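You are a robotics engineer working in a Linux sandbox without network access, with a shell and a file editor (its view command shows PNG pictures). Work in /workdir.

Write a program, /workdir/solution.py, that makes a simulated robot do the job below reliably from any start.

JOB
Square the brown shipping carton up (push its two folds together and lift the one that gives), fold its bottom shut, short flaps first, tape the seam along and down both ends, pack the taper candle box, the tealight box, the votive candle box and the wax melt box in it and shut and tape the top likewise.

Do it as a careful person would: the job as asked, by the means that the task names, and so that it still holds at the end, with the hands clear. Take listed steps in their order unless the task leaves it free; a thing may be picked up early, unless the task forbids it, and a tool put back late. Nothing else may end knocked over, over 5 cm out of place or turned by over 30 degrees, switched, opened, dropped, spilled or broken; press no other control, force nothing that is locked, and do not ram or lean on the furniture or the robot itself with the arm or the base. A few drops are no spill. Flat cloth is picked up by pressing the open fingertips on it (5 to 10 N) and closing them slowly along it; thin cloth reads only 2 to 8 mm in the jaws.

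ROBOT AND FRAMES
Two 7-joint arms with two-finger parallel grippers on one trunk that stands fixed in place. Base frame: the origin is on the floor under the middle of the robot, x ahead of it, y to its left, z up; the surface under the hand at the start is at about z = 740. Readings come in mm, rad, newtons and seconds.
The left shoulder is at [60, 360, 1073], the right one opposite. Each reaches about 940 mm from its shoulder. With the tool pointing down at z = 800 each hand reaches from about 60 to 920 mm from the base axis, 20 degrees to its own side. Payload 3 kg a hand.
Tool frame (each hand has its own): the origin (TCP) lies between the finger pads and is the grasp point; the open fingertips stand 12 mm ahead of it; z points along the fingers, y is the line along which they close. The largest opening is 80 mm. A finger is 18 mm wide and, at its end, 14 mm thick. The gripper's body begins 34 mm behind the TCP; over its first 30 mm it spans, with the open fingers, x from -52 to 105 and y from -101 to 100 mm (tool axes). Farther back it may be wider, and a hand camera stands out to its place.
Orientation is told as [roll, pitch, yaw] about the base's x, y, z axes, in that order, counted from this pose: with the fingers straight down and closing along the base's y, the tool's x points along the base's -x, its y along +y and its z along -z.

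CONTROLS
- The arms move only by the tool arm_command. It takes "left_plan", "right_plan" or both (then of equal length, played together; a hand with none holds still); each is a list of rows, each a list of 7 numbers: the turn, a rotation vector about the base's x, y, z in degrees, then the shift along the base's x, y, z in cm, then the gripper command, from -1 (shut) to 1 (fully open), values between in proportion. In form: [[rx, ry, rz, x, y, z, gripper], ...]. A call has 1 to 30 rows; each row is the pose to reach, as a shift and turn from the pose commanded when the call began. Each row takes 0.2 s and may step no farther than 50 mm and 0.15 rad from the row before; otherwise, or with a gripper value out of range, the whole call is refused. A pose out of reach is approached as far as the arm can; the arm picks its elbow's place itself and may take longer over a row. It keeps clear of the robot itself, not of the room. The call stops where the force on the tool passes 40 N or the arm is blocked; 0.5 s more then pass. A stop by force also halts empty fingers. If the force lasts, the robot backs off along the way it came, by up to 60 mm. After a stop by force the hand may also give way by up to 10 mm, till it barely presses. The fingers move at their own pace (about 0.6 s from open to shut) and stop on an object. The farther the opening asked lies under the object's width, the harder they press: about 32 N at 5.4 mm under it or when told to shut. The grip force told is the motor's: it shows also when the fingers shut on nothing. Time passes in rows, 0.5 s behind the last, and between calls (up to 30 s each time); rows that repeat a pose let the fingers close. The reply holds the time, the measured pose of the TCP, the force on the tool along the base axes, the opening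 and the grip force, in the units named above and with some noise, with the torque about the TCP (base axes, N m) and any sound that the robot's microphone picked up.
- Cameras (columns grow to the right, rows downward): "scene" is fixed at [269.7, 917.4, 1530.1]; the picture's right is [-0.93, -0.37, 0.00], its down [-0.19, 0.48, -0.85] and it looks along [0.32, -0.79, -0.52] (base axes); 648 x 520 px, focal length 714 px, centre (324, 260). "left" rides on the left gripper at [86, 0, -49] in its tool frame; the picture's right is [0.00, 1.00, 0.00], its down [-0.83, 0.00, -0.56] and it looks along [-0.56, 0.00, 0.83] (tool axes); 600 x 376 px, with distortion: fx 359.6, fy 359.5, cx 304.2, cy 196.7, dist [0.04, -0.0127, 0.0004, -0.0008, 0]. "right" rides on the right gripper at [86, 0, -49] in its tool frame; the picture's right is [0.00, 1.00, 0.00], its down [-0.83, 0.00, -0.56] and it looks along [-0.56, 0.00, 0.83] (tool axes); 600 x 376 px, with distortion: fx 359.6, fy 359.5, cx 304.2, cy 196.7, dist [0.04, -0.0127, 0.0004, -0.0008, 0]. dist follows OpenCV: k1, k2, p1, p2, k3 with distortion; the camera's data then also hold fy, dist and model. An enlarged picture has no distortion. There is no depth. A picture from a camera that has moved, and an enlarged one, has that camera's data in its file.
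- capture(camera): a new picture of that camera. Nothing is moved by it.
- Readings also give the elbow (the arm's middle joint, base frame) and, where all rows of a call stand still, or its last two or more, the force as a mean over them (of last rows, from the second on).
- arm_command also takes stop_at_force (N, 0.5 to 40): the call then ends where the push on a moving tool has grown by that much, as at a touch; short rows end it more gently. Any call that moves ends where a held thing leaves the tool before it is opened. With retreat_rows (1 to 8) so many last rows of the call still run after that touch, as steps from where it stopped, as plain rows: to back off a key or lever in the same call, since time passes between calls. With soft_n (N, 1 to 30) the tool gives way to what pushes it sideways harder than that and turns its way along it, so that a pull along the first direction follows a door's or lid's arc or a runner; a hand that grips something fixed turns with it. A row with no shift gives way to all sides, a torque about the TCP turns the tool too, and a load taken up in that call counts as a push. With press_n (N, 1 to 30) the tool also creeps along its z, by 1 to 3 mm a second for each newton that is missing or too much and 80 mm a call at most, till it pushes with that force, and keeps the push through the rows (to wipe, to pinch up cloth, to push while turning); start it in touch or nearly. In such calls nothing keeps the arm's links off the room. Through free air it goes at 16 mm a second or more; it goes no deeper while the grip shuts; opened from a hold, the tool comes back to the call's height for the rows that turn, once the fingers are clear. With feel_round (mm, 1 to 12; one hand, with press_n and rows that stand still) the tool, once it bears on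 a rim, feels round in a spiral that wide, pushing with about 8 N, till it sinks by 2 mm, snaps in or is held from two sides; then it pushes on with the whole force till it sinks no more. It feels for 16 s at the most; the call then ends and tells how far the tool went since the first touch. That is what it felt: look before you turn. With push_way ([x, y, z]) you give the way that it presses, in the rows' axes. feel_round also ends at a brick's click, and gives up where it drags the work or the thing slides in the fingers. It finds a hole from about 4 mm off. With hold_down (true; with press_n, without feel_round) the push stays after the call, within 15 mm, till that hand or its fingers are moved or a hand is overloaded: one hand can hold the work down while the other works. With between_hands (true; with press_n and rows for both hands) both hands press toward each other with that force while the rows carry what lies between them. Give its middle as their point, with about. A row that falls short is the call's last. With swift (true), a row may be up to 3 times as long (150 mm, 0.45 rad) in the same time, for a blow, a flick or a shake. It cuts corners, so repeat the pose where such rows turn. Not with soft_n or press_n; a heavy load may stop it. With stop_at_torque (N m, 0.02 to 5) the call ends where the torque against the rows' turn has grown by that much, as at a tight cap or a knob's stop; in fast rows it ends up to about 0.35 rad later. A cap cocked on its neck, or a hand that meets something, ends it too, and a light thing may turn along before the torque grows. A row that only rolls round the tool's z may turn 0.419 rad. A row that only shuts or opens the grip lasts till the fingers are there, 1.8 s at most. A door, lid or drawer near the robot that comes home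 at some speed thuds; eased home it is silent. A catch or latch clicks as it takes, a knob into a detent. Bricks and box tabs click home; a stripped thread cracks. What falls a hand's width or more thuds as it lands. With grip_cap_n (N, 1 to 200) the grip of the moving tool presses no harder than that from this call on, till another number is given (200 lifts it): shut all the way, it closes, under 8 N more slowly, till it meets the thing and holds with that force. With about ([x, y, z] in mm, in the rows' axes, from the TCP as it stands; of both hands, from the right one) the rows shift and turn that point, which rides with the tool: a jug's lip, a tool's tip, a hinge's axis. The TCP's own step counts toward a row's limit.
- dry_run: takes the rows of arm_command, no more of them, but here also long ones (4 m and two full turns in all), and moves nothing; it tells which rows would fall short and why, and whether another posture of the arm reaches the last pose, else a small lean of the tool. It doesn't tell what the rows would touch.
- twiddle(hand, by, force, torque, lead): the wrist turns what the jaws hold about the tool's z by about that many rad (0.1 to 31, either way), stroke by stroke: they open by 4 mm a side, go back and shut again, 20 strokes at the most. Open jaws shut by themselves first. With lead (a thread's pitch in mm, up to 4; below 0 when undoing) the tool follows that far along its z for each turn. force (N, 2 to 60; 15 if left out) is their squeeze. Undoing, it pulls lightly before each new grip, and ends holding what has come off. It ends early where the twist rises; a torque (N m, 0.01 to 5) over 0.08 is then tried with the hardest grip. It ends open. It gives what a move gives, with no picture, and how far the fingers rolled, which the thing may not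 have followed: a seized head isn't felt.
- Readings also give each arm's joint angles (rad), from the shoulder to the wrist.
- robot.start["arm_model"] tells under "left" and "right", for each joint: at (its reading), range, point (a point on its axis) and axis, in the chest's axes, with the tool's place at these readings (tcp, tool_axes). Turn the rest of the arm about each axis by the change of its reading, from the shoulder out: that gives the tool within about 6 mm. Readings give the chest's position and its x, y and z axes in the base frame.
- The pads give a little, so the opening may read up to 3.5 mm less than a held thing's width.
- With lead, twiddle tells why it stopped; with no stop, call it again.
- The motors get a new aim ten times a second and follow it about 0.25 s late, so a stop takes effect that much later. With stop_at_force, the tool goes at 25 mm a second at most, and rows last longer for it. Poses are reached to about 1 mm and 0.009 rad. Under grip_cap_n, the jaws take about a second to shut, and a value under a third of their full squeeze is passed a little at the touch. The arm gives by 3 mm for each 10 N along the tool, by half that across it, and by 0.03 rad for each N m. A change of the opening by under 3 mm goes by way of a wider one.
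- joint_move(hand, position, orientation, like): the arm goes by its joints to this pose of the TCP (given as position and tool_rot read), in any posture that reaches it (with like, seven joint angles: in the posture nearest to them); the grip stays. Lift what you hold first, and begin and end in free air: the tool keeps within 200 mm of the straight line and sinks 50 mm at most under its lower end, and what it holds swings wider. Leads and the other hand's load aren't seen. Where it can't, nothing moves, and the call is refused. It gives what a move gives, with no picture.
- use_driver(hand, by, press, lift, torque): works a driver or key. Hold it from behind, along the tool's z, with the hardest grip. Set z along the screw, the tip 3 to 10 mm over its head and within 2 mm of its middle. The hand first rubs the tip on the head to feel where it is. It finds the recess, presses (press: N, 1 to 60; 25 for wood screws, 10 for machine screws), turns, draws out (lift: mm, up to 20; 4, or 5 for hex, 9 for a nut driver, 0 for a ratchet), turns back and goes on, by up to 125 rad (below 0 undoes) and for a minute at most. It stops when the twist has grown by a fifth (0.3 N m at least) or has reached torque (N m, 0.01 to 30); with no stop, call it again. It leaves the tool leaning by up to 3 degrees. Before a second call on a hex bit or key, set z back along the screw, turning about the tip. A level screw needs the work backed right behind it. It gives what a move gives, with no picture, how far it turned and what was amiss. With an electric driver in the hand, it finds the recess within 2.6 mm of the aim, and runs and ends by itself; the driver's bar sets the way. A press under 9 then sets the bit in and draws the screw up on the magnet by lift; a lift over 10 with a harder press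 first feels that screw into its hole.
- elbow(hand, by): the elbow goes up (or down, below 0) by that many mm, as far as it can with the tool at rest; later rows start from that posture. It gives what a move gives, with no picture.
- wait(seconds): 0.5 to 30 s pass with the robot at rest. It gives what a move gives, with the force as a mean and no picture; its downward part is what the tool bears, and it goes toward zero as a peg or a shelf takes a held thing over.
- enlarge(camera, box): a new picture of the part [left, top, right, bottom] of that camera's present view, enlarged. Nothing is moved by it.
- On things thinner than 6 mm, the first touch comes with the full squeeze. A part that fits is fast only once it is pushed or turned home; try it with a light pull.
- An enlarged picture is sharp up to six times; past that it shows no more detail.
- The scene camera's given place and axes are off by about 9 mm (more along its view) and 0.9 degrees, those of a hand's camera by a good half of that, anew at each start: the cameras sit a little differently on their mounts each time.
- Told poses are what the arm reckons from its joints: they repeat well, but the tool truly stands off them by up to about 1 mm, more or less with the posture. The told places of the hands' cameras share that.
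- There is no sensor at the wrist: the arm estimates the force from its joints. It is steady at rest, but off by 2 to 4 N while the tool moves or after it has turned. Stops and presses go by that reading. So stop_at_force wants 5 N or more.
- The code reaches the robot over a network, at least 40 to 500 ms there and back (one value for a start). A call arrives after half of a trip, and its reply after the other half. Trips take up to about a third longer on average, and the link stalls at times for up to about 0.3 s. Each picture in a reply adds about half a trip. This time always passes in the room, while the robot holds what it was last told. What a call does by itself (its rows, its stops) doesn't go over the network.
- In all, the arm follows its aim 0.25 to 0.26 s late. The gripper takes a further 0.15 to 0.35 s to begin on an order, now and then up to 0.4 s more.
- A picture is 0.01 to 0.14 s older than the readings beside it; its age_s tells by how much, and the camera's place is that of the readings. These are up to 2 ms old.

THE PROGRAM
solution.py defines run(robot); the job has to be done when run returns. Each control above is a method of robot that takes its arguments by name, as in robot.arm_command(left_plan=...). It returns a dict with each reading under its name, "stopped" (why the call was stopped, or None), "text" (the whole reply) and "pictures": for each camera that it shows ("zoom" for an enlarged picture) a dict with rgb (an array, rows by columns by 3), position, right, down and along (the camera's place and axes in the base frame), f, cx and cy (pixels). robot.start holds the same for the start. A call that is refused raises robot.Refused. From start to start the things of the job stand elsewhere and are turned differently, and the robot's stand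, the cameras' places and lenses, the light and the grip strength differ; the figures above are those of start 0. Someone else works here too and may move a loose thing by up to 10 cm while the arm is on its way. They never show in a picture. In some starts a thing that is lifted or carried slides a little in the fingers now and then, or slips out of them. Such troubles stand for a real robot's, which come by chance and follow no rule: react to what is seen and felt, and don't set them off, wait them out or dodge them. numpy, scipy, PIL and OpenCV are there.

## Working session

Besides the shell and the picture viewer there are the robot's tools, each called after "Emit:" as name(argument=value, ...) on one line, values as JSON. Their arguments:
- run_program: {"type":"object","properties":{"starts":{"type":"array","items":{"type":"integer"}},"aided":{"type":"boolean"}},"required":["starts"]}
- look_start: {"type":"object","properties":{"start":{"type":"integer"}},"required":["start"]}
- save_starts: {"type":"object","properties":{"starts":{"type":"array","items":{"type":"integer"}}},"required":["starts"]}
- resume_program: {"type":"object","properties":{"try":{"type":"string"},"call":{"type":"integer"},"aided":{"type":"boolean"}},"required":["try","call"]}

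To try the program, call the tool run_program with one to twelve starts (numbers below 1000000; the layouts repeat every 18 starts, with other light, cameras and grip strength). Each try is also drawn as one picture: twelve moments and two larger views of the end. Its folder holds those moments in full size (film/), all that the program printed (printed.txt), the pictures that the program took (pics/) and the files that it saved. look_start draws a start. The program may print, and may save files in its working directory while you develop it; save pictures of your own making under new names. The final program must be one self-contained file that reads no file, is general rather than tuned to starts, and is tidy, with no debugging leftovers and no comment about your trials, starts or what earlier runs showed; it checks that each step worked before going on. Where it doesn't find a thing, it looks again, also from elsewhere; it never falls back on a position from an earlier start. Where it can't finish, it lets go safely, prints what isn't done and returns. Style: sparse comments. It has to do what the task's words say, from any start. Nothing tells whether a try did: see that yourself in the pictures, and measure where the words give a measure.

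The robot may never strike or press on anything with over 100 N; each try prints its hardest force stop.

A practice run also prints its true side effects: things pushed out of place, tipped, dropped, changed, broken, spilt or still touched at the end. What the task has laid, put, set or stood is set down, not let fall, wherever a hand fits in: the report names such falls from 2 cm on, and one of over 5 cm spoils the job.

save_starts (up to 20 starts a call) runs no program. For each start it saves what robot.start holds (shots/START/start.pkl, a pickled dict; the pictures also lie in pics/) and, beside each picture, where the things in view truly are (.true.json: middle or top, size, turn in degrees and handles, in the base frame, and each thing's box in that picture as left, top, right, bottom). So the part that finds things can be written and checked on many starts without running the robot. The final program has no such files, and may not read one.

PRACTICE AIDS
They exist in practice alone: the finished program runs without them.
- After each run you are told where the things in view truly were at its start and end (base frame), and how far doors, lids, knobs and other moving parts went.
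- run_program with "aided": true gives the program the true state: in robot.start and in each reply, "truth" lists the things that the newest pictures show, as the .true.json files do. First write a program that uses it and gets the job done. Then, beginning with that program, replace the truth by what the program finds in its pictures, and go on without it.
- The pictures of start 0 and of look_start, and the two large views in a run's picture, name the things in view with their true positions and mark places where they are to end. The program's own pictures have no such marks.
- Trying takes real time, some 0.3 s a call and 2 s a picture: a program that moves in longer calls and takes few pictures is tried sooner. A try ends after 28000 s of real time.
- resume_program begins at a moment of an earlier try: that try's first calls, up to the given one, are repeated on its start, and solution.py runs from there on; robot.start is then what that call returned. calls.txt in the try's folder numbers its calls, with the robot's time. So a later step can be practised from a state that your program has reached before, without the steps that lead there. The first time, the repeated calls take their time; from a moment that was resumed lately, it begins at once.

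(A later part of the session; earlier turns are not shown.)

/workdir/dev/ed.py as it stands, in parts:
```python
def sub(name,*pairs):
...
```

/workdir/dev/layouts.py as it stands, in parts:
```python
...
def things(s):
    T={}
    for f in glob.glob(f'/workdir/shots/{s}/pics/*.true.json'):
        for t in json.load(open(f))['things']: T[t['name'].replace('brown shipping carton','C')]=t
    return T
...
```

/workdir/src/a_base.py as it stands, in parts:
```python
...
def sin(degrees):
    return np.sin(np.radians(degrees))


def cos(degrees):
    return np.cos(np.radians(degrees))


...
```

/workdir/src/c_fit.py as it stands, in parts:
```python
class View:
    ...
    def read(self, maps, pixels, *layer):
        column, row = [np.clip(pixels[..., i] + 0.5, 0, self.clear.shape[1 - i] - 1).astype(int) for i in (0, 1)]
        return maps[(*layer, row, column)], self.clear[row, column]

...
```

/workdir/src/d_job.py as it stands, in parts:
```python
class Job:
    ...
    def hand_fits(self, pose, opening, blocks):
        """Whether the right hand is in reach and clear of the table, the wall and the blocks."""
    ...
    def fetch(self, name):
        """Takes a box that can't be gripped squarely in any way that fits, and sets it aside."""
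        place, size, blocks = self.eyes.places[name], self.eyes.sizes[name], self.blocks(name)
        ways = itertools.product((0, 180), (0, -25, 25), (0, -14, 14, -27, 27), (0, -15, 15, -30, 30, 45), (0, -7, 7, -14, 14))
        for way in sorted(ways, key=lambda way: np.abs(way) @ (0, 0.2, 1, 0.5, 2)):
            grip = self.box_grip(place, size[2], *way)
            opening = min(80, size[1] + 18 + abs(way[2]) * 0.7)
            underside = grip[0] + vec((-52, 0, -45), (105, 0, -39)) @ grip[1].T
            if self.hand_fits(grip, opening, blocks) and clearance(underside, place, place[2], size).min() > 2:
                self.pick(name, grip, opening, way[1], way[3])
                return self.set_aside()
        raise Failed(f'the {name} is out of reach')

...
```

```bash
cd /workdir; cat src/c_eyes.py src/z_dev.py; cat mk d
```

```text
class Eyes:
    """Finds the things with the hand cameras and keeps where each was last seen."""

    SURVEY = [{L: (vec(760, 230, TABLE), 50, 20, 400), R: (vec(620, -380, TABLE), -60, 25, 420)},
              {L: (vec(620, 180, TABLE), -20, 34, 520), R: (vec(720, -280, TABLE), 5, 30, 500)},
              {L: (vec(600, 50, TABLE), -90, 42, 500), R: (vec(560, -50, TABLE), 90, 42, 500)},
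              {L: (vec(520, 130, TABLE), -170, 25, 480), R: (vec(520, -220, TABLE), 170, 25, 480)}]
    FLAP_STAGES = [(0, 0, 0, 0), (0, 61, 0, 61), (0, 75, 42, 75), (42, 85, 42, 85), (90, 90, 90, 90)]

    def __init__(self, robot, arms):
        self.robot, self.arms = robot, arms
        self.mounts = {h: np.zeros(6) for h in (L, R)}
        self.places, self.sizes = {}, dict(BOXES)
        self.carton_model, self.carton, self.rim = FLAT_CARTON, None, None
        self.views, self.seen_at = [], None
        self.edge, self.wall = None, -np.inf

    def look(self, *hands, shrink=1):
        self.arms.wait()
        return [View(self.arms.note(self.robot.capture(camera=h))['pictures'][h], self.mounts[h], self.arms.width(h), shrink)
                for h in hands]

    def viewpoint(self, h, target, bearing, slope, distance):
        """An easy pose from which the camera looks at a target, as nearly along the bearing as may be."""
        def pose(turn, nearer):
            Q = rot(Z, bearing + turn) @ rot(Y, 34 - slope + nearer) @ DOWN
            return target - Q @ (distance * vec(-0.56, 0, 0.83) + vec(86, 0, -49)), Q

        def cost(change):
            p, Q = pose(*change)
            wrist = p - 200 * Q[:, 2]
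            folded = (330 if h == L else 470) - np.linalg.norm((p - SHOULDER[h])[:2])
            excess = vec(3 * stretch(h, (p, Q)) + 30, 2 * (30 - self.arms.wrist_room(h, (p, Q))), folded,
                         self.wall + 150 - min(p[1], wrist[1]), 290 - min(p[0], wrist[0]))
            return abs(change[0]) + 3 * abs(change[1]) + np.maximum(excess, 0).sum()
        return pose(*min(itertools.product(range(-180, 180, 10), (0, 10, 20, -10, -20)), key=cost))

    def look_at(self, sights, height=1080):
        self.arms.travel({h: self.viewpoint(h, *sight) for h, sight in sights.items()}, height)
        return self.look(*sights)

    def survey(self):
        """Finds everything from several sides, and with that how the cameras really sit on the hands."""
        views = [view for sights in self.SURVEY for view in self.look_at(sights, 1040)]
        self.work_out(views)

    def work_out(self, views):
        states = FLAT_CARTON.search([vec(530, 60, yaw, 2, 0, 0, 0, 0) for yaw in range(-180, 180, 5)], views[2:], 240, 12, 6)
        self.carton = max((FLAT_CARTON.refine(state, views, (8, 6, 4, 4)) for state in states),
                          key=lambda state: FLAT_CARTON.merit(state, views, 4))
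        for name in COLOURS:
            self.locate(name, views, 5)
        sightings = [(FLAT_CARTON, self.carton, views)] + [(self.model(name), state, views) for name, state in self.places.items()]
        adjust(sightings, (12, 10, 8, 8, 6, 6, 5, 4, 4, 3, 3, 2, 2, 1.5, 1.2, 1.2), list(self.mounts.values()))
        if FLAT_CARTON.support(self.carton, views).mean() < 0.3:
            raise Failed('the flat carton was not found')
        self.places.clear()
        for name in COLOURS:
            self.locate(name, views)

        def line_support(start, tangent):
            points = start + np.outer(np.arange(0, 1100, 14), tangent)
            middle = at_height(self.carton, TABLE) + heading(self.carton[2]) * 85
            points = points[clearance(points, middle, self.carton[2], (410, 273, 7)) > 5]
            return sum(((view.match(points, tangent, 2)[2] - 0.35) * view.shows(view.project(points))).sum() for view in views)
        self.edge = max(range(200, 560, 2), key=lambda x: line_support(vec(x, -520, TABLE), Y))
        self.wall = max(range(-750, -440, 2), key=lambda y: line_support(vec(self.edge, y, TABLE), X))

    # Boxes and gun

    def model(self, name):
        return LYING_GUN if name == GUN else box_model(self.sizes[name])

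    def locate(self, name, views, blur=1.5):
        """Takes a box's or the gun's place on the table from pictures, if they show it well."""
        spots = []
        for p in np.concatenate([view.blobs(COLOURS[name], TABLE + 35) for view in views]):
            if 200 < p[0] < 1100 and abs(p[1]) < 750 and all(np.linalg.norm(p - q) > 40 for q in spots):
                spots.append(p)
        if name == GUN:
            kinds = [(None, LYING_GUN, [heading(a) * 25 + Z * 54 for a in range(0, 360, 90)])]
        else:
            length, width, height = BOXES[name]
            kinds = [(size, box_model(size), size * np.array(list(itertools.product((-0.44, 0.44), (-0.3, 0.3), [1]))))
                     for size in ((length, width, height), (length, height, width))]
        found, masks = [], [view.coloured(COLOURS[name]) for view in views]
        for size, model, painted in kinds:
            for spot in spots:
                turned = [vec(*spot[:2], yaw) for yaw in range(-180, 0 if size else 180, 9)]
                for state in model.search(turned, views, 49, 7, 2):
                    state = model.refine(state, views, np.maximum((6, 4, 3, 2, 1.5, 1.5), blur))
                    support = model.support(state, views, blur)
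                    paint = at_height(state, TABLE) + painted @ rot(Z, state[2]).T
                    right, shown = np.hstack([view.read(mask, view.project(paint)) for view, mask in zip(views, masks)])
                    if len(support) > 30 and support.mean() > 0.62 and right[shown].sum() > 0.4 * shown.sum():
                        found.append((support.mean(), state, size))
            if any(support > 0.78 for support, _, _ in found):
                break
        if found:
            _, self.places[name], self.sizes[name] = max(found, key=lambda f: f[0])
        return bool(found)

    def find(self, name, h, height):
        """A close look at a thing, then wider ones until it is found."""
        sights = [sights[h] for sights in self.SURVEY]
        if name in self.places:
            place = at_height(self.places[name], TABLE + 30)
            bearing = azimuth(place - SHOULDER[h]) + 30
            sights = [(place, bearing, 34, 340), (place, bearing - 70, 30, 450)] + sights
        for sight in sights:
            if self.locate(name, self.look_at({h: sight}, height)):
                return self.places[name]
        raise Failed(f'the {name} was not found')

    def held_gun(self):
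        """How the gun lies in the left hand, from the rims of its roll."""
        view, = self.look(L, shrink=3)
        p, Q = self.arms.pose(L)
        view.place, view.axes = GUN_TOOL @ Q.T @ (view.place - p) + GUN_GRIP, GUN_TOOL @ Q.T @ view.axes
        guesses = [vec(0, 0, 0, z, -0.77 * z, 0) for z in range(-24, 19, 3)]
        states = [HELD_GUN.refine(state, [view], (5, 4, 3, 3, 2, 2, 1.5, 1.5, 1, 1))
                  for state in HELD_GUN.search(guesses, [view], 24, 2, 4)]
        state = max(states, key=lambda state: HELD_GUN.merit(state, [view]))
        support = HELD_GUN.support(state, [view])
        if len(support) < 40 or support.mean() < 0.6:
            raise Failed('the tape gun is not in the hand')
        return state

    # Carton

    def expect(self, rim, centre, yaw):
        self.rim, self.carton = rim, vec(*centre[:2], yaw, 90, 0, 0, 0, 0)

    def fit_carton(self, views, rim, wide):
        x, y, yaw = self.carton[:3]
        yaws = yaw + np.arange(-180 if wide else -30, 180 if wide else 31, 5)
        if rim:
            shapes = [(90, *bends) for bends in self.FLAP_STAGES] + [(skew, 0, 0, 0, 0) for skew in (62, 71, 80, 100, 109, 118)]
            kinds = [(STANDING_CARTON[rim], shapes)]
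            yaws = range(-65, 115, 5) if wide else yaws
        else:
            kinds = [(FLAT_CARTON, [(2, 0, 0, 0, 0)]), (LYING_CARTON, [(skew, 0, 0, 0, 0) for skew in range(10, 91, 8)])]
        found = []
        for model, shapes in kinds:
            guesses = [vec(x, y, yaw, *shape) for yaw in yaws for shape in shapes]
            for state in model.search(guesses, views, 200 if wide else 50, 10, 4):
                state = model.refine(state, views, (8, 6, 5, 4, 3, 3))
                if model is not LYING_CARTON or state[3] > 6:
                    found.append((model.merit(state, views, 3, 3), model, state))
        _, model, state = max(found, key=lambda f: f[0])
        if rim:
            for flap in (4, 6, 5, 7):
                bent = [np.r_[state[:flap], bend, state[flap + 1:]] for bend in (state[flap], *range(-30, 91, 5))]
                state = max(bent, key=lambda s: (model.support(s, views, 3, 4, flap) - 0.4).sum() - abs(s[flap] - state[flap]) / 10)
        state = model.refine(state, views, (3, 3, 2, 2, 1.5, 1.2))
        support = model.support(state, views)
        if len(support) < 150 or support.mean() < 0.42:
            return False
        self.carton_model, self.carton, self.rim = model, state, rim
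        return True

    def see_carton(self, *other_rims):
        """The carton's middle, its long direction, its skew and its upper flaps' bends."""
        for turn, slope, distance in ((0, 38, 480), (-35, 30, 520), (25, 40, 520)):
            if self.seen_at == self.arms.last['clock']:
                break
            target = at_height(self.carton, TABLE + (self.rim - 40 if self.rim else 85 * sin(self.carton[3])))
            if not self.rim:
                target += heading(self.carton[2]) * 85 * cos(self.carton[3])
            self.views = self.look_at({L: (target, turn - 35, slope, distance), R: (target, turn + 145, slope, distance)})
            self.arms.relax(L, R)
            if any(self.fit_carton(self.views, rim, wide) for rim in (self.rim, *other_rims) for wide in (False, True)):
                self.seen_at = self.arms.last['clock']
                for name, place in list(self.places.items()):
                    if self.model(name).merit(place, self.views, 1.5, 2) < 10:
                        self.locate(name, self.views)
        if self.seen_at != self.arms.last['clock']:
            raise Failed('the carton was not found')
        return at_height(self.carton, TABLE), heading(self.carton[2]), self.carton[3], self.carton[4:].copy()

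    def posture(self, wanted, former):
        """How the carton stands now, in case an earlier attempt to turn it broke off."""
        self.see_carton(*{wanted, former} - {self.rim})
        return self.rim

    def in_carton(self, name):
        centre, s = at_height(self.carton, TABLE + 40), heading(self.carton[2])
        for bearing in (90, 0):
            view, = self.look_at({R: (centre, self.carton[2] + bearing, 5, 330)}, TABLE + 250)
            if any(clearance(p, centre, azimuth(s), (LONG, SHORT, 99)) < 0 for p in view.blobs(COLOURS[name], centre[2])):
                self.places.pop(name, None)
                return True
        return False

    def confirm(self, *hands, name=None):
        """A last look before touching the carton or a named thing, in case it was moved meanwhile."""
        views = self.look(*hands, shrink=2)
        model, state = (self.model(name), self.places[name]) if name else (self.carton_model, self.carton)
        support = model.support(state, views, 3)
        if len(support) > 10 and support.mean() < 0.4:
            raise Failed(f'the {name or "carton"} was moved')

    def tape_cover(self, views, points, across):
        """For each point on the seam, whether a picture shows tape there that differs from the card beside it."""
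        covered = np.zeros(len(points), bool)
        for view in views:
            lanes = points[:, None] + np.outer((-62, -54, 54, 62, -8, -4, 0, 4, 8), across)
            tint, inside = view.read(view.tint, view.project(lanes))
            middle = np.median(tint[:, 4:], 1)
            unlike = np.min([np.linalg.norm(middle - tint[:, side].mean(1), axis=1) for side in ([0, 1], [2, 3])], 0)
            covered |= inside.all(1) & (unlike > 0.13)
        return covered


import pickle, base64, time, traceback
np.set_printoptions(precision=1, suppress=True, linewidth=200)
_count = [0]; _truth = {}; _pics = {}
def dbg(*a):
    with open('dbg.txt', 'a') as f: print(_count[0], *a, file=f)
def _hook(cls, name):
    old = getattr(cls, name)
    def deco(f): setattr(cls, name, lambda self, *a, **k: f(old, self, *a, **k))
    return deco
@_hook(Arms, 'note')
def _(old, self, reply):
    _count[0] += 1
    extra = [l[:150] for l in reply['text'].split('\n') if not l.startswith(('clock', 'left_', 'right_', 'chest')) and 'joints allow' not in l and 'stops so far' not in l and 'as much as was asked' not in l and l != 'taken' and l.strip()]
    extra = [l.replace('hand out of reach, approached as far as the arm can', 'SHORT').replace('(1 is at the shoulder)', '') for l in extra if 'mean over' not in l and not l.endswith('can: row 1')]
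    if extra: dbg('!!', *extra)
    _truth.update({t['name'].replace('brown shipping carton', 'C').replace('red tape', 'tape'): t for t in reply.get('truth') or []})
    _pics.update(reply.get('pictures') or {})
    if 'left_position' in reply:
        with open('log.txt', 'a') as f:
            for h in (L, R): print(_count[0], h[0], *[np.round(reply[h + k], d).tolist() for k, d in (('_position', 0), ('_tool_rot', 2), ('_force', 1), ('_joint angles', 2), ('_elbow', 0), ('_grip_width', 1))], file=f)
    return old(self, reply)
@_hook(Eyes, 'look')
def _(old, self, *hands, **k):
    _truth.clear(); _pics.clear()
    v = old(self, *hands, **k)
    who = [f.name for f in traceback.extract_stack() if f.name not in ('_', '<lambda>', 'look_at')][-1]
    pickle.dump(dict(pics=_pics, truth=_truth, poses={h: self.arms.pose(h) for h in (L, R)}, widths={h: self.arms.width(h) for h in (L, R)}, eyes=_state(self), stage=_stage[0], count=_count[0]), open(f'look_{_count[0]:03d}_{who}.pkl', 'wb'))
    return v
def _state(e): return {k: v for k, v in vars(e).items() if k in ('mounts', 'places', 'sizes', 'carton', 'rim', 'edge', 'wall')}
@_hook(Eyes, 'fit_carton')
def _(old, self, views, rim, wide):
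    ok = old(self, views, rim, wide); t = true_carton(_truth, rim)
    dbg('C', *([self.carton.round(), f'{self.carton_model.support(self.carton, views).mean():.2f}', *(['err', (self.carton - t)[:4]] if t is not None else [])] if ok else ['NOT FOUND', rim, wide, t]))
    return ok
@_hook(Eyes, 'find')
def _(old, self, name, *a):
    p = old(self, name, *a); t = _truth.get(name)
    dbg('found', name, p, *([(p - t['centre'] - rot(Z, t['yaw']) @ vec(36.5, 9.6, 0) * (name == GUN))[:2], round(wrap(p[2] - t['yaw'], 180), 1)] if t else []))
    return p
@_hook(Eyes, 'confirm')
def _(old, self, *hands, name=None):
    views = self.look(*hands, shrink=2)
    model, state = (self.model(name), self.places[name]) if name else (self.carton_model, self.carton)
    s = model.support(state, views, 3); dbg('confirm', name, len(s), f'{s.sum() / max(1, len(s)):.2f}')
def _tell(cls, name, show):
    @_hook(cls, name)
    def _(old, self, *a, **k):
        r = old(self, *a, **k); dbg(name, *show(self, a, r)); return r
_tell(Eyes, 'survey', lambda s, a, r: [s.edge, s.wall, *s.mounts.values(), *[p.round() for p in s.places.values()]])
_tell(Eyes, 'held_gun', lambda s, a, r: [r])
_tell(Eyes, 'tape_cover', lambda s, a, r: [''.join('.#'[int(x)] for x in r)])
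_tell(Arms, 'press', lambda s, a, r: [a[1], round(r, 1)])
_tell(Arms, 'grip', lambda s, a, r: [s.width(a[0]), s.squeeze(a[0])])
_tell(Job, 'turning_spot', lambda s, a, r: [r[:2]])
_tell(Job, 'working_spot', lambda s, a, r: [r[0][:2], round(r[1])])
_tell(Job, 'set_down', lambda s, a, r: [s.arms.pose(R)[0] - a[0][0]])
def save_state(j, what):
    dbg('==', what, 't', round(j.arms.last['clock']))
    pickle.dump(dict(eyes=_state(j.eyes), stage=_stage[0], count=_count[0], poses={h: j.arms.pose(h) for h in (L, R)}), open(f'state_{_count[0]}.pkl', 'wb'))
for _n in ('fold_short_flaps', 'fold_long_flap', 'tape', 'fetch', 'taped'):
    _hook(Job, _n)(lambda old, self, *a, n=_n: (save_state(self, n), old(self, *a))[1])
_stage = [0]
@_hook(Job, 'plan')
def _(old, self):
    def wrapped(i, what, step):
        def go():
            _stage[0] = i; save_state(self, what)
            try: step()
            except Exception as e:
                dbg('FAILED', repr(e), [f'{f.name}:{f.lineno}' for f in traceback.extract_tb(e.__traceback__) if f.name not in ('_', '<lambda>', 'go')])
                _fails[0] += 1
                if _fails[0] > DEV['fails']: raise Halt
                raise
        return what, go
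    first = 0
    if DEV['resume']:
        st = min(pickle.loads(base64.b64decode(DEV['resume'])), key=lambda st: sum(np.linalg.norm(st['poses'][h][0] - self.arms.pose(h)[0]) for h in (L, R))); vars(self.eyes).update(st['eyes']); first = st['stage']; _count[0] = st['count']
    return [wrapped(i, *p) for i, p in enumerate(old(self))][first:DEV['until']]
_fails = [0]
class Halt(Exception): pass
_run = run
def run(robot):
    try: _run(robot)
    except Halt: print('halted at call', _count[0])
#!/usr/bin/env python3
"""./mk final | ./mk [fails=N] [until=N] [resume=runs/x/state_N.pkl] [extra=file]"""
import sys,base64,os,py_compile
os.chdir('/workdir')
import pickle,glob
def load(run,start,call,stage=None):
    f=(glob.glob(f'runs/{run}_start{start}/state_{int(call)}.pkl')+glob.glob(f'runs/{run}_start{start}/look_{int(call):03d}_*.pkl'))[0]
    d=pickle.load(open(f,'rb')); return dict(eyes=d['eyes'],poses=d['poses'],count=int(call),stage=int(stage) if stage else d['stage'])
s=''.join(open(f'src/{n}.py').read() for n in ('a_base','b_arms','c_fit','c_eyes','d_job'))
if sys.argv[1:]!=['final']:
    o=dict(a.split('=') for a in sys.argv[1:]); v=open('dev/vt.py').read()
    s+='\n\n'+v[v.index('def true_carton'):].split('\n#END')[0]+open('src/z_dev.py').read()
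    s+='DEV = %r\n'%dict(fails=int(o.get('fails',0)),until=int(o.get('until',99)),resume='resume' in o and base64.b64encode(pickle.dumps([load(*x.split('/')) for x in o['resume'].split(',')])))
    if 'extra' in o: s+=open(o['extra']).read()
open('solution.py','w').write(s); py_compile.compile('solution.py',doraise=True)
#!/bin/bash
for r in "$@"; do for f in /workdir/runs/$r*/dbg.txt; do echo "-- $(basename $(dirname $f))"; grep -v "${SKIP:-XXXX}" $f | sed -E 's/  +/ /g; s/\[ /[/g; s/\.( |\])/\1/g' | cut -c1-${W:-190} | tail -${N:-200}; done; done
```

```bash
cd /workdir; cat src/c_fit.py; cat dev/fake.py dev/known.py dev/ed.py
```

```text
class View:
    """A hand camera's picture without distortion, with maps of its edges in twelve directions."""

    WAYS = 12

    def __init__(self, picture, mount, opening=80., shrink=1):
        self.mount = mount
        self.place = np.array(picture['position'], float)
        self.axes = np.column_stack([picture[key] for key in ('right', 'down', 'along')])
        self.focal, self.centre = vec(picture['f'], picture.get('fy', picture['f'])), vec(picture['cx'], picture['cy'])
        lens = np.diag([*self.focal, 1.])
        lens[:2, 2] = self.centre
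        self.rgb = cv2.undistort(np.maximum(picture['rgb'], 1).astype(np.uint8), lens, vec(*picture.get('dist', [0] * 5)))
        if shrink > 1:
            self.rgb = cv2.resize(self.rgb, None, fx=1 / shrink, fy=1 / shrink, interpolation=cv2.INTER_AREA)
            self.focal, self.centre = self.focal / shrink, (self.centre + 0.5) / shrink - 0.5
        rows, columns = np.indices(self.rgb.shape[:2])
        aside = np.abs(columns - self.centre[0]) / self.focal[0]
        fingers = (rows > self.centre[1] + 0.27 * self.focal[1]) & (aside > opening / 216 - 0.07) & (aside < opening / 160 + 0.35)
        self.clear = cv2.erode(self.rgb.any(2).astype(np.uint8), np.ones((9, 9)), borderValue=0).astype(bool) & ~fingers

        r, g, b = cv2.split(np.log(cv2.GaussianBlur(self.rgb.astype(np.float32), (0, 0), 1) + 8))
        self.tint = np.dstack([r - g, g - b])

        r, g, b = cv2.split(np.log(cv2.GaussianBlur(self.rgb.astype(np.float32), (0, 0), 0.7) + 25))
        layers = cv2.merge([(r + g + b) / 3, r - g, (g - b) * 0.7])
        layers -= 0.8 * cv2.GaussianBlur(layers, (0, 0), 3)
        slopes = [cv2.Scharr(layers, -1, *order) for order in ((1, 0), (0, 1))]
        grid = np.dstack(np.mgrid[-6:7, -6:7][::-1])
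        strength = []
        for way in np.arange(self.WAYS) * 180 / self.WAYS:
            along, across = heading(way)[:2], heading(way + 90)[:2]
            line = np.exp(-(grid @ along) ** 2 / 18 - (grid @ across) ** 2 / 0.4)
            slope = cv2.filter2D(cv2.addWeighted(slopes[0], across[0], slopes[1], across[1], 0), -1, line / line.sum())
            strength.append(np.linalg.norm(slope, axis=2))
        strength = np.array(strength)
        strength = np.maximum(strength - 0.8 * np.roll(strength, self.WAYS // 2, 0), 0) / max(3 * np.median(strength[::3]), 0.1)
        self.strength = strength
        near = np.array([cv2.GaussianBlur(cv2.dilate(self.belief(s), np.ones((11, 11))), (0, 0), 3) for s in strength])
        self.near = near - 0.6 * near.mean(0) - 0.15

    @staticmethod
    def belief(strength):
        return strength ** 2 / (1 + strength ** 2)

    def eye(self):
        return self.place + self.axes @ self.mount[:3]

    def true_axes(self):
        return self.axes @ cv2.Rodrigues(np.radians(self.mount[3:]))[0]

    def project(self, points):
        d = (points - self.eye()) @ self.true_axes()
        return self.centre + self.focal * d[..., :2] / np.maximum(d[..., 2:], 1e-3)

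    def on_level(self, pixels, z):
        rays = np.c_[(pixels - self.centre) / self.focal, np.ones(len(pixels))] @ self.true_axes().T
        return self.eye() + rays * (z - self.eye()[2]) / np.minimum(rays[:, 2:], -1e-3)

    def shows(self, pixels):
        return self.read(self.clear, pixels)[0]

    def coloured(self, colour):
        a, b = cv2.split(self.tint)
        return {'red': (a > 0.28) & (b < 0.45 * a), 'blue': (a < -0.12) & (b < -0.14),
                'green': (a < -0.15) & (b > 0.05), 'yellow': (b > 0.8) & (a < 0.24 * b) & (a > 0)}[colour]

    def blobs(self, colour, z):
        """Where patches of a colour would lie if they were at that height."""
        mask = cv2.morphologyEx(self.coloured(colour).astype(np.uint8), cv2.MORPH_CLOSE, np.ones((5, 5)))
        _, _, stats, middles = cv2.connectedComponentsWithStats(mask)
        return self.on_level(middles[1:][stats[1:, cv2.CC_STAT_AREA] > 120], z)

    def read(self, maps, pixels, *layer):
        column, row = [np.clip(pixels[..., i] + 0.5, 0, self.clear.shape[1 - i] - 1).astype(int) for i in (0, 1)]
        return maps[(*layer, row, column)], self.clear[row, column]

    def directions(self, points, tangents):
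        along = self.project(points + tangents) - self.project(points)
        angle = np.arctan2(along[:, 1], along[:, 0])
        return np.rint(angle / np.pi * self.WAYS).astype(int) % self.WAYS, np.c_[-np.sin(angle), np.cos(angle)]

    def match(self, points, tangents, blur, contrast=1.):
        """For each point of a model's edge: its normal, the likeliest edge pixel on it and that pixel's weight."""
        pixels = self.project(points)
        way, normal = self.directions(points, tangents)
        offsets = np.arange(-np.ceil(2.5 * blur) - 1, np.ceil(2.5 * blur) + 2)
        line = pixels[:, None] + offsets[:, None] * normal[:, None]
        profile = map_coordinates(self.strength, [way[:, None] + 0 * offsets, line[..., 1], line[..., 0]], order=1)
        before, here, after = profile[:, :-2], profile[:, 1:-1], profile[:, 2:]
        offset = offsets[1:-1] + (after - before) / np.maximum(2 * (2 * here - before - after), 1e-6)
        weight = ((here > before) & (here >= after)) * self.belief(here / contrast) * np.exp(-(offset / blur) ** 2 / 2)
        best = np.arange(len(points)), (weight * here ** 0.2).argmax(1)
        return normal, pixels + normal * np.clip(offset[best], -99, 99)[:, None], weight[best]


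def block(size, pace=12.):
    """A block's half size and its edges as rows of point, tangent and the two faces' normals."""
    half, axes, rows = np.array(size) / 2, np.eye(3), []
    for i, j, k in ((0, 1, 2), (1, 2, 0), (2, 0, 1)):
        count = int(size[i] / pace)
        for a, b, t in itertools.product((-1, 1), (-1, 1), (np.arange(count) - (count - 1) / 2) * pace):
            rows.append([axes[i] * t + (axes[j] * a + axes[k] * b) * half, axes[i], axes[j] * a, axes[k] * b])
    return half, np.array(rows)


def ring(radius, pace=7.):
    """The upper rim of a cylinder, in the form of a block."""
    angles = np.linspace(0, 360, int(2 * np.pi * radius / pace), endpoint=False)
    return np.zeros(3), np.array([[heading(a) * radius, heading(a + 90), Z, Z] for a in angles])


class Model:
    """Rigid parts, and a function that places them for a state [x, y, yaw, ...]."""

    def __init__(self, parts, placing, give):
        self.halves = np.array([half for half, _ in parts])
        self.rows = np.concatenate([rows for _, rows in parts])
        self.owner = np.concatenate([[i] * len(rows) for i, (_, rows) in enumerate(parts)]).astype(int)
        self.placing = placing
        self.give = vec(*give)

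    def points(self, state, which):
        origins, turns = self.placing(state)
        return origins[self.owner[which]] + np.einsum('nij,nj->ni', turns[self.owner[which]], self.rows[which, 0])

    def visible(self, state, view):
        """Indices, places and tangents of the edge points that face the camera and aren't hidden or joined."""
        origins, turns = self.placing(state)
        points, tangents, a, b = np.einsum('nij,nkj->kni', turns[self.owner], self.rows)
        points = points + origins[self.owner]
        sight = view.eye() - points
        which = np.flatnonzero(np.maximum((sight * a).sum(1), (sight * b).sum(1)) > 0)

        def local(p):
            return (p - origins[:, None]) @ turns

        halves = self.halves[:, None]
        for out, back in ((a, b), (b, a)):
            which = which[~(np.abs(local((points + 1.2 * out - 0.7 * back)[which])) < halves).all(2).any(0)]
        start = local((points + 0.2 * (a + b))[which])
        way = local(view.eye()[None]) - start + 1e-9
        enter, leave = (-np.sign(way) * halves - start) / way, (np.sign(way) * halves - start) / way
        which = which[~(np.maximum(enter.max(2), 0) < leave.min(2)).any(0)]
        return which, points[which], tangents[which]

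    def matches(self, state, view, blur, contrast=1.):
        which, points, tangents = self.visible(state, view)
        shown = view.shows(view.project(points))
        return which[shown], *view.match(points[shown], tangents[shown], blur, contrast)

    def support(self, state, views, blur=1.5, contrast=1., part=None):
        """How well each visible edge point is borne out by the pictures, from 0 to 1."""
        matches = [self.matches(state, view, blur, contrast) for view in views]
        return np.concatenate([weight if part is None else weight[self.owner[which] == part] for which, _, _, weight in matches])

    def merit(self, *arguments):
        return (self.support(*arguments) - 0.3).sum()

    def search(self, states, views, reach, pace, count):
        """The best few of some states, each slid over the table."""
        line = np.arange(-(reach // pace), reach // pace + 1) * pace
        shifts = np.array(list(itertools.product(line, line, [0.])))
        found = []
        for state in states:
            score = np.zeros(len(shifts))
            for view in views:
                _, points, tangents = self.visible(state, view)
                stride = 1 + len(points) // 90
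                points, tangents = points[::stride], tangents[::stride]
                value, inside = view.read(view.near, view.project(points + shifts[:, None]), view.directions(points, tangents)[0])
                score += (value * inside).sum(1) * stride
            found.append((score.max(), np.r_[state[:2] + shifts[score.argmax(), :2], state[2:]]))
        best = []
        for _, state in sorted(found, key=lambda f: -f[0]):
            if all(np.abs(state - other).max() > 11 for other in best):
                best.append(state)
        return best[:count]

    def refine(self, state, views, blurs=(6, 4, 3, 2, 1.5, 1.2)):
        state = state.copy()
        adjust([(self, state, views)], blurs)
        return state


MOUNT_GIVE = vec(4, 4, 10, 0.4, 0.4, 0.4)


def adjust(sightings, blurs, mounts=()):
    """Fits the states of (model, state, views), and the cameras' mount errors if given, in place."""
    unknowns = [*mounts, *(state for _, state, _ in sightings)]
    gives = np.concatenate([MOUNT_GIVE] * len(mounts) + [model.give for model, _, _ in sightings])
    first = np.cumsum([0] + [len(u) for u in unknowns])
    for blur in blurs:
        normal, pull = np.eye(len(gives)), np.zeros(len(gives))
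        pull[:6 * len(mounts)] = -np.ravel(mounts) / gives[:6 * len(mounts)]
        for model, state, views in sightings:
            for view in views:
                which, across, found, weight = model.matches(state, view, blur)

                def misses():
                    return ((found - view.project(model.points(state, which))) * across).sum(1)

                miss, slopes = misses(), np.zeros((len(gives), len(which)))
                for values, start in zip(unknowns, first):
                    if len(which) and (values is state or values is view.mount):
                        for i in np.flatnonzero(gives[start:start + len(values)]):
                            values[i] += 0.01
                            slopes[start + i] = (miss - misses()) * 100 * gives[start + i]
                            values[i] -= 0.01
                normal += slopes * weight / (2 * blur) ** 2 @ slopes.T
                pull += slopes * weight / (2 * blur) ** 2 @ miss
        change = np.linalg.solve(normal, pull) * gives
        for values, start in zip(unknowns, first):
            values += change[start:start + len(values)]


def carton_model(rim=None, skew_give=10):
    """Lying, or standing with its upper hinges at rim. State: x, y, yaw, skew and the four upper flaps' bends."""
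    lengths, heights = vec(LONG, SHORT, LONG, SHORT) - BOARD, vec(LONG_HIGH, SHORT_HIGH, LONG_HIGH, SHORT_HIGH)
    parts = [block((length, BOARD, height)) for length, height in zip(lengths, heights)]
    parts += [block((length - 5, BOARD, FLAP)) for length in lengths] * 2

    def placing(state):
        along = np.array([X, heading(state[3]), -X, -heading(state[3])])
        inward = along[:, [1, 0, 2]] * (-1, 1, 0)
        middles = np.roll(along * lengths[:, None], 1, 0) / 2 - inward * BOARD / 2
        bends = np.r_[np.zeros(4), state[4:], np.full(4, 90 if rim == UPRIGHT else 180)][:, None]
        along, up = np.tile(along, (3, 1)), Z * cos(bends) + np.tile(inward, (3, 1)) * sin(bends)
        origins = np.tile(middles, (3, 1)) + Z * np.r_[0 * heights, heights, -heights][:, None] / 2
        origins[4:] += up[4:] * FLAP / 2
        turn = rot(Z, state[2])
        if rim:
            origins += Z * (rim - LONG_HIGH / 2)
        else:
            origins, turn = origins - middles[0] + Y * BOARD / 2, turn @ rot(X, 90)
        return at_height(state, TABLE) + origins @ turn.T, turn @ np.stack([along, np.cross(up, along), up], 2)

    return Model(parts, placing, (30, 30, 10, skew_give) + (10 if rim else 0,) * 4)


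def rigid_model(parts, origins):
    """State: x, y, yaw of a thing on the table."""
    def placing(state):
        turn = rot(Z, state[2])
        return at_height(state, TABLE) + np.array(origins) @ turn.T, np.array([turn] * len(parts))
    return Model(parts, placing, (30, 30, 20))


@functools.cache
def box_model(size):
    return rigid_model([block(size, 7)], [(0, 0, size[2] / 2)])


def held_turn(state):
    return rot(Z, state[2]) @ rot(Y, state[4]) @ rot(X, state[5])


def held_placing(state):
    """The rims of the held gun's roll and hub. State: x, y, yaw, z, pitch, roll, off its place in a true grip."""
    turn = held_turn(state)
    return state[[0, 1, 3]] + np.outer((24, 24, 25, 28.5), turn[:, 2]), np.array([turn] * 4)


FLAT_CARTON, LYING_CARTON = carton_model(skew_give=0), carton_model()
STANDING_CARTON = {rim: carton_model(rim) for rim in (UPRIGHT, UPENDED)}
LYING_GUN = rigid_model([ring(54), ring(38), ring(12.5), block((128, 20, 29), 7)],
                        [(0, 0, 53), (0, 0, 53), (103.5, -59.5, 55), (-123.5, -26.5, 29)])
HELD_GUN = Model([ring(radius, 2) for radius in (54, 38, 36, 14)], held_placing, (9, 9, 0, 9, 9, 3))
import sys,traceback; sys.path.insert(0,'/workdir/dev')
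from layouts import things
exec(''.join(open(f'/workdir/src/{n}.py').read() for n in ('a_base','b_arms','c_fit','c_eyes','d_job')))
np.set_printoptions(precision=0,suppress=True,linewidth=200)
GUNS={0:(902,140,-79),14:(861,263,-72),2:(770,237,-80),3:(770,237,-80),16:(770,237,-80)}
exec(open('/workdir/dev/known.py').read())
class Rob:
    class Refused(Exception): pass
    def __init__(s):
        s.P={L:(vec(538,153,1020),DOWN),R:(vec(442,-348,1049),DOWN)}; s.w={L:80,R:80}; s.t=0; s.bad={}; s.start=s.rep(); s.n=0
    def rep(s):
        d=dict(clock=s.t,stopped=None,text='')
        for h,(p,Q) in s.P.items():
            d.update({h+'_position':p,h+'_tool_rot':Rotation.from_matrix(Q@DOWN).as_euler('xyz'),h+'_force':vec(0,0,0),h+'_grip_width':s.w[h],h+'_gripper_force':0,h+'_joint angles':[0]*7,h+'_elbow':SHOULDER[h]+Z*300})
        return d
    def arm_command(s,left_plan=None,right_plan=None,**k):
        where=[f'{f.name}' for f in traceback.extract_stack() if hasattr(Job,f.name)][-1:]
        for h,plan in((L,left_plan),(R,right_plan)):
            if not plan: continue
            p,Q=s.P[h]; n=len(plan)
            for r in plan:
                new=p+vec(*r[3:6])*10,Rotation.from_rotvec(r[:3],degrees=True).as_matrix()@Q
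                assert np.linalg.norm(new[0]-s.P[h][0])<=50 and np.linalg.norm(turn_between(new[1],s.P[h][1]))<=.15
                s.P[h]=new
                for kind,v in(('far',stretch(h,new)),('wrist',-Arms.wrist_room(Arms,h,new) if new[1][2,2]<-.8 else -1),('wall',WALL+60-min(new[0][1],(new[0]-200*new[1][:,2])[1]))):
                    if v>0: key=(*where,h[0],kind); s.bad[key]=max(s.bad.get(key,0),round(v))
            s.w[h]=max(22,(r[6]+1)*40)
        s.t+=n*.2+.8; s.n+=1; return s.rep()
    def wait(s,seconds): s.t+=seconds+.3; return s.rep()
Arms.press=lambda s,*a:3.; Arms.grip=lambda s,h,*a:s.jaws({h:0}); Arms.at_rest=lambda s:{h:-5*heading(J.eyes.carton[2]) for h in(L,R)}
Eyes.look=lambda s,*h,**k:(s.arms.wait(),[None]*len(h))[1]; Eyes.confirm=lambda *a,**k:None; Eyes.locate=lambda *a:True; Eyes.fit_carton=lambda *a:True; Model.merit=lambda *a:99
Eyes.held_gun=lambda s:np.zeros(6); Eyes.tape_cover=lambda *a:np.ones(3)
Eyes.in_carton=lambda s,n:(s.places.pop(n),1)[1]
def after(n,f):
    old=getattr(Job,n); setattr(Job,n,lambda s,*a:(old(s,*a),f(s.eyes.carton,*a))[0])
def short(c,rim):
    if rim==UPENDED: c[2]-=7; c[:2]+=(-3,-3)
    c[[5,7]]=62
after('fold_short_flaps',short); after('fold_long_flap',lambda c,h,r:c.__setitem__(6 if h==L else 4,42)); after('tape',lambda c,r:c.__setitem__(slice(4,8),90))
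_f=Job.fetch; Job.fetch=lambda s,n:(print('fetch',n[:3],end=' '),_f(s,n))
import warnings; warnings.simplefilter('ignore')
for lay in map(int,sys.argv[1:]) if sys.argv[1:] else range(18):
    T=things(lay); t=T.get('red tape gun'); WALL=WALLS.get(lay,min(-535,min(T[n]['centre'][1] for n in BOXES)-62))
    def wo(e,v):
        c=T.get('C',dict(centre=(510,182),yaw=89)); e.carton=vec(*c['centre'][:2],c['yaw'],2,0,0,0,0); e.places={n:vec(*T[n]['centre'][:2],T[n]['yaw']) for n in BOXES}
        e.places[GUN]=vec(*(t['centre']+rot(Z,t['yaw'])@vec(36.5,9.6,0))[:2],t['yaw']) if t else vec(*GUNS[lay])
        e.edge=EDGES.get(lay,float(np.interp(c['centre'][0],(400,530,575,630),(240,340,400,440)))); e.wall=WALL
    Eyes.work_out=wo; r=Rob(); J=Job(r); print(lay,end=': ')
    try:
        for what,step in J.plan(): step()
    except Failed as e: print('FAILED',what,e,end=' ')
    print('t',round(r.t),J.eyes.carton[:3],*['/'.join(k)+f' {v};' for k,v in r.bad.items()])
EDGES={0:440,1:242,4:340,13:440,10:344,12:341,14:392}; WALLS={0:-584,1:-582,4:-536,13:-584,10:-633,12:-537,14:-530}
def sub(name,*pairs):
    f=f'/workdir/src/{name}.py' if '/' not in name else name; s=open(f).read()
    for a,b in zip(pairs[::2],pairs[1::2]):
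        if isinstance(a,tuple):
            i=s.index(a[0]); j=s.index(a[1],i) if a[1] else len(s); s=s[:i]+b+s[j:]
        else:
            assert s.count(a)==1,(s.count(a),a); s=s.replace(a,b)
    open(f,'w').write(s)
```

```bash
cd /workdir; time python3 dev/fake.py; cat dev/layouts.py; nproc; python3 -c "
import sys; sys.path.insert(0,'dev')
from layouts import things
import numpy as np
for l in range(18):
    print(l, {k[:8]:(np.round(v['centre'][:2]).tolist(), round(v['yaw'])) for k,v in things(l).items()})
"
```

```text
0: fetch tea t 889 [537.  57.  27.] take_gun/l/far 4; tape/r/far 1; return_gun/l/far 4; turn_over/l/wrist 16;
1: t 896 [469.   7.  19.] turn_over/l/wrist 15;
2: t 871 [497.  37.  23.] turn_over/l/wrist 16;
3: fetch wax t 878 [510.  57.  25.] turn_over/l/wrist 16;
4: fetch tea t 892 [487.  27.  21.] turn_over/l/wrist 16;
5: fetch tea t 892 [510.  47.  25.] turn_over/l/wrist 16;
6: t 887 [489.  27.  22.] turn_over/l/wrist 16;
7: fetch tea t 909 [497.  37.  23.] turn_over/l/wrist 16;
8: fetch tap fetch wax t 940 [493.  37.  23.] turn_over/l/wrist 15;
9: t 890 [495.  37.  23.] turn_over/l/wrist 16;
10: t 890 [501.  37.  23.] turn_over/l/wrist 16;
11: fetch tea t 892 [530.  57.  27.] take_gun/l/wrist 10; tape/l/wrist 10; return_gun/l/wrist 10; shut/l/wrist 9; turn_over/l/wrist 16;
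12: t 857 [458. 137.  30.] turn_over/l/wrist 11;
13: fetch tea fetch vot t 913 [537.  57.  27.] tape/r/far 1; turn_over/l/wrist 16;
14: fetch tea FAILED packing the tealight box the tealight box is out of reach t 492 [499.  37.  23.] turn_over/l/wrist 16;
15: t 858 [502.  37.  23.] turn_over/l/wrist 16;
16: fetch tea t 902 [513.  57.  26.] turn_over/l/wrist 16;
17: fetch vot t 907 [499.  37.  23.] turn_over/l/wrist 16;
import json,glob,numpy as np,cv2,pickle
def things(s):
    T={}
    for f in glob.glob(f'/workdir/shots/{s}/pics/*.true.json'):
        for t in json.load(open(f))['things']: T[t['name'].replace('brown shipping carton','C')]=t
    return T
def corners(c,size,yaw):
    a=np.radians(yaw); e=np.array([np.cos(a),np.sin(a)]); n=np.array([-e[1],e[0]])
    return np.array([np.array(c[:2])+e*size[0]/2*i+n*size[1]/2*j for i,j in((1,1),(1,-1),(-1,-1),(-1,1))])
if __name__=='__main__':
    exec(open('/workdir/dev/vis.py').read())
    ims=[]
    for s in range(18):
        T=things(s); k=load(glob.glob(f'shots/{s}/pics/*scene.png')[0]); sc=.26
        im=rect(k,(1150,500,740),(0,-1,0),(-1,0,0),(0,1100),(0,900),sc,0).copy()
        px=lambda P:np.int32(np.c_[500-P[:,1],1150-P[:,0]]*sc)
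        for n,t in T.items():
            if 'size' in t and 'centre' in t:
                c,size=t['centre'],t['size']
                if n=='C': a=np.radians(t['yaw']); c=np.array(c[:2])+85*np.array([np.cos(a),np.sin(a)]); size=(410,273)
                cv2.polylines(im,[px(corners(c,size,t['yaw']))],True,(0,0,255),1)
        cv2.polylines(im,[px(corners((560,80),(247,177),25))],True,(255,0,0),1)
        cv2.putText(im,str(s),(5,15),0,.5,(255,255,0)); ims.append(im)
    save(np.vstack([np.hstack(ims[i:i+6]) for i in (0,6,12)]))
2
real	0m41.250s
user	0m40.550s
sys	0m0.076s
Traceback (most recent call last):
  File "<string>", line 6, in <module>
    print(l, {k[:8]:(np.round(v['centre'][:2]).tolist(), round(v['yaw'])) for k,v in things(l).items()})
                              ~^^^^^^^^^^
KeyError: 'centre'
```

```bash
cd /workdir; python3 -c "
import sys; sys.path.insert(0,'dev')
from layouts import things
import numpy as np
for l in range(18):
    print(l, ' '.join(f'{k[:6]}:{int(v[\"centre\"][0])},{int(v[\"centre\"][1])},{round(v[\"yaw\"])}' for k,v in things(l).items() if 'centre' in v))
print(things(14))
"; ls runs | tail -20; du -sh runs; df -h . | tail -1
```

```text
046_start4
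047_start4
048_start4
049_start4
050_start4
051_start4
052_start4
053_start4
054_start0
054_start1
054_start10
054_start12
054_start14
054_start4
055_start0
055_start1
055_start13
055_start4
056_start13
057_start1
671M	runs
/dev/vda        252G  2.1G   80G   3% /Traceback (most recent call last):
  File "<string>", line 6, in <module>
    print(l, ' '.join(f'{k[:6]}:{int(v["centre"][0])},{int(v["centre"][1])},{round(v["yaw"])}' for k,v in things(l).items() if 'centre' in v))
             ~~~~~~~~^^^^^^^^^^^^^^^^^^^^^^^^^^^^^^^^^^^^^^^^^^^^^^^^^^^^^^^^^^^^^^^^^^^^^^^^^^^^^^^^^^^^^^^^^^^^^^^^^^^^^^^^^^^^^^^^^^^^^^^^
  File "<string>", line 6, in <genexpr>
    print(l, ' '.join(f'{k[:6]}:{int(v["centre"][0])},{int(v["centre"][1])},{round(v["yaw"])}' for k,v in things(l).items() if 'centre' in v))
                                                                                   ~^^^^^^^
KeyError: 'yaw'
```

```bash
cd /workdir; python3 -c "
import sys; sys.path.insert(0,'dev')
from layouts import things
import numpy as np
for l in range(18):
    print(l, ' '.join(f'{k[:6]}:{int(v[\"centre\"][0])},{int(v[\"centre\"][1])},{round(v.get(\"yaw\",0))}' for k,v in things(l).items() if 'centre' in v))
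"; ./d 054_start14
```

```text
0 C:544,7,-84 taper :551,-375,-147 tealig:852,-373,-140 votive:796,-227,64 wax me:710,-389,-67 C left:540,42,0 C left:630,51,0 C left:451,33,0 C fron:637,16,0 C fron:450,-2,0 C righ:474,-206,0 C back:467,-171,0 C righ:564,-197,0 C back:560,-162,0 C back:654,-153,0
1 C:396,19,-81 taper :392,-411,-147 tealig:688,-181,-116 votive:737,-352,109 wax me:526,-518,88 C left:480,67,0 C fron:489,33,0 C left:391,54,0 C left:302,40,0 C fron:304,5,0 C back:515,-135,0 red ta:684,223,-84 C back:422,-149,0 C righ:516,-170,0 C righ:427,-184,0
2 C:530,55,-90 taper :435,-343,113 tealig:583,-304,-93 votive:837,-135,-135 wax me:704,-440,137 C left:530,90,0 C left:440,90,0 C fron:436,55,0 C left:620,90,0 C righ:530,-150,0 C righ:620,-150,0 C fron:624,55,0 C back:530,-115,0 C back:624,-115,0 C back:436,-115,0
3 C:562,153,-105 taper :600,-254,5 tealig:705,-76,-89 votive:773,-277,-140 wax me:841,-57,-128 C righ:509,-45,0 C righ:596,-68,0 C back:518,-11,0 C back:609,-35,0 C left:484,210,0 C back:428,13,0 C fron:471,177,0 C left:571,187,0 C left:658,164,0 C fron:652,129,0
4 C:530,105,-90 taper :564,-319,118 tealig:818,-17,93 votive:725,-66,-173 wax me:702,-293,58 C left:530,140,0 C left:440,140,0 C fron:436,105,0 C left:620,140,0 C fron:624,105,0 C back:530,-65,0 C back:436,-65,0 red ta:754,271,-80 C back:624,-65,0 C righ:620,-100,0
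5 C:593,44,-84 taper :550,-336,5 tealig:883,-181,161 votive:755,-278,14 wax me:761,-384,8 C left:680,88,0 C fron:687,53,0 C left:590,79,0 C left:501,70,0 red ta:854,271,-80 C fron:500,35,0 C back:704,-116,0 C righ:524,-169,0 C back:610,-125,0 C righ:614,-160,0
6 C:506,102,-87 taper :548,-289,-166 tealig:738,-104,129 votive:769,-256,-101 wax me:524,-452,-92 C left:504,137,0 C left:594,143,0 C left:414,132,0 C fron:600,108,0 C fron:412,96,0 red ta:683,258,-76 C back:516,-67,0 C back:610,-62,0 C back:423,-73,0 C righ:519,-103,0
7 C:545,81,-80 taper :408,-386,141 tealig:810,-28,76 votive:646,-272,14 wax me:820,-380,-7 C left:627,132,0 C fron:637,98,0 red ta:767,278,-99 C left:539,116,0 C back:667,-70,0 C back:482,-102,0 C left:450,100,0 C back:575,-86,0 C fron:452,65,0 carton:982,67,-90
8 C:486,33,-67 taper :462,-467,-57 tealig:813,-171,144 votive:635,-348,-5 wax me:822,-453,-132 C left:555,100,0 C fron:572,69,0 C left:472,65,0 red ta:770,138,-79 C back:638,-87,0 C left:389,30,0 C fron:399,-4,0 C back:552,-124,0 C righ:649,-121,0 C righ:483,-191,0
9 C:551,148,-115 taper :416,-375,156 tealig:773,-202,-138 votive:443,-263,17 wax me:724,-349,-179 C left:484,218,0 C fron:466,188,0 C left:565,180,0 C left:647,142,0 C fron:636,109,0 C back:394,34,0 C back:479,-6,0 C back:564,-46,0 red ta:771,255,-82
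10 C:504,92,-90 taper :544,-382,136 tealig:792,-183,134 votive:824,-326,159 wax me:617,-507,-165 C left:594,128,0 C fron:598,92,0 C left:504,127,0 red ta:754,171,-80 C left:414,127,0 C fron:410,92,0 C back:598,-77,0 C back:505,-78,0 C righ:595,-113,0 C back:411,-78,0
11 C:621,10,-77 taper :574,-413,-168 tealig:901,-147,48 votive:819,-364,9 wax me:744,-523,-63 C left:613,44,0 C left:700,65,0 C left:525,23,0 C fron:712,32,0 C fron:530,-12,0 C righ:581,-211,0 red ta:871,165,-63 C back:569,-177,0 C back:661,-155,0 C back:752,-134,0
12 taper :591,-30,26 tealig:769,-303,-178 votive:535,-224,67 wax me:824,-206,-116 C back:606,350,0 C back:512,352,0 C back:419,353,0 red ta:754,271,-80 C fron:604,180,0 C left:599,145,0 C left:509,147,0 C fron:416,183,0 C left:419,148,0
13 C:630,55,-90 taper :682,-387,-109 tealig:867,-99,54 votive:907,-242,7 wax me:516,-333,159 C left:630,90,0 C left:720,90,0 C left:540,90,0 C fron:724,55,0 C fron:536,55,0 C righ:540,-150,0 red ta:854,221,-80 C back:536,-115,0 C back:630,-115,0 C back:724,-115,0
14 C:592,82,-82 taper :506,-334,-123 tealig:885,-47,-78 votive:652,-313,19 wax me:739,-420,-95 C left:498,104,0 C left:587,116,0 C fron:499,69,0 C left:676,128,0 C fron:685,94,0 C righ:530,-134,0 C righ:619,-122,0 C back:522,-99,0 C back:615,-87,0 C righ:708,-110,0
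15 taper :547,-219,85 tealig:726,-78,-58 votive:752,-270,164 wax me:757,-395,167 C righ:601,-27,0 C righ:511,-24,0 C back:606,8,0 C back:512,11,0 C left:610,213,0 C left:520,216,0 red ta:725,325,-75 C fron:612,177,0 C left:430,220,0 C back:418,15,0 C fron:425,185,0
16 C:597,77,-95 taper :578,-400,-30 tealig:852,4,147 votive:852,-287,111 wax me:784,-430,-23 C righ:580,-128,0 C righ:491,-120,0 C back:583,-92,0 C back:490,-85,0 C righ:670,-135,0 C back:677,-100,0 C left:600,112,0 C left:510,119,0 C left:689,105,0 C fron:503,85,0
17 C:519,71,-92 taper :559,-371,-138 tealig:749,-267,-42 votive:710,-456,-174 wax me:428,-285,-92 C left:610,103,0 C left:520,106,0 C fron:613,68,0 C left:430,109,0 C fron:425,74,0 C back:608,-102,0 C back:514,-99,0 red ta:771,241,-69 C back:420,-96,0 C righ:603,-137,0
-- 054_start14grep: /workdir/runs/054_start14*/dbg.txt: No such file or directory
```

```bash
cd /workdir; python3 - <<'E'
exec(open('dev/ed.py').read())
sub('d_job',"(0, -14, 14, -27, 27), (0, -15","(0, -14, 14, -27, 27, -38, 38), (0, -15",
"            opening = min(80, size[1] + 18 + abs(way[2]) * 0.7)\n","            across = (size[1] + 18 * abs(sin(way[2]))) / cos(way[2])\n            opening = min(80, across + 18)\n",
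"            if self.hand_fits(grip, opening, blocks) and clearance","            if across < 72 and self.hand_fits(grip, opening, blocks) and clearance")
E
sed -i 's/^_f=Job.fetch.*/_f=Job.fetch; Job.fetch=lambda s,n:(print("fetch",n[:3],end=" "),_f(s,n))\n_p=Job.pick; Job.pick=lambda s,*a:(print(sys._getframe(1).f_locals.get("way",""),end=""),_p(s,*a))/' dev/fake.py; python3 dev/fake.py 0 3 4 5 7 8 11 13 14 16 17; ./mk fails=1
```

```text
0: fetch tea (180, 25, 0, 0, 0)t 889 [537.  57.  27.] take_gun/l/far 4; tape/r/far 1; return_gun/l/far 4; turn_over/l/wrist 16;
3: fetch wax (180, 25, 0, -15, 0)t 878 [510.  57.  25.] turn_over/l/wrist 16;
4: fetch tea (0, 0, -27, -30, 0)t 892 [487.  27.  21.] turn_over/l/wrist 16;
5: fetch tea (0, -25, 0, 15, 0)t 892 [510.  47.  25.] turn_over/l/wrist 16;
7: fetch tea (0, 25, 0, -15, 0)t 909 [497.  37.  23.] turn_over/l/wrist 16;
8: fetch tap (0, 25, 0, 0, 0)fetch wax (180, -25, 0, 0, 0)t 940 [493.  37.  23.] turn_over/l/wrist 15;
11: fetch tea (0, 25, 0, -30, 0)t 892 [530.  57.  27.] take_gun/l/wrist 10; tape/l/wrist 10; return_gun/l/wrist 10; shut/l/wrist 9; turn_over/l/wrist 16;
13: fetch tea (0, 0, 0, -30, 0)fetch vot (0, 25, 0, -15, 0)t 913 [537.  57.  27.] tape/r/far 1; turn_over/l/wrist 16;
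14: fetch tea FAILED packing the tealight box the tealight box is out of reach t 492 [499.  37.  23.] turn_over/l/wrist 16;
16: fetch tea (0, 0, 38, 45, 0)t 904 [513.  57.  26.] turn_over/l/wrist 16;
17: fetch vot (180, 0, 27, 45, -14)t 907 [499.  37.  23.] turn_over/l/wrist 16;
```

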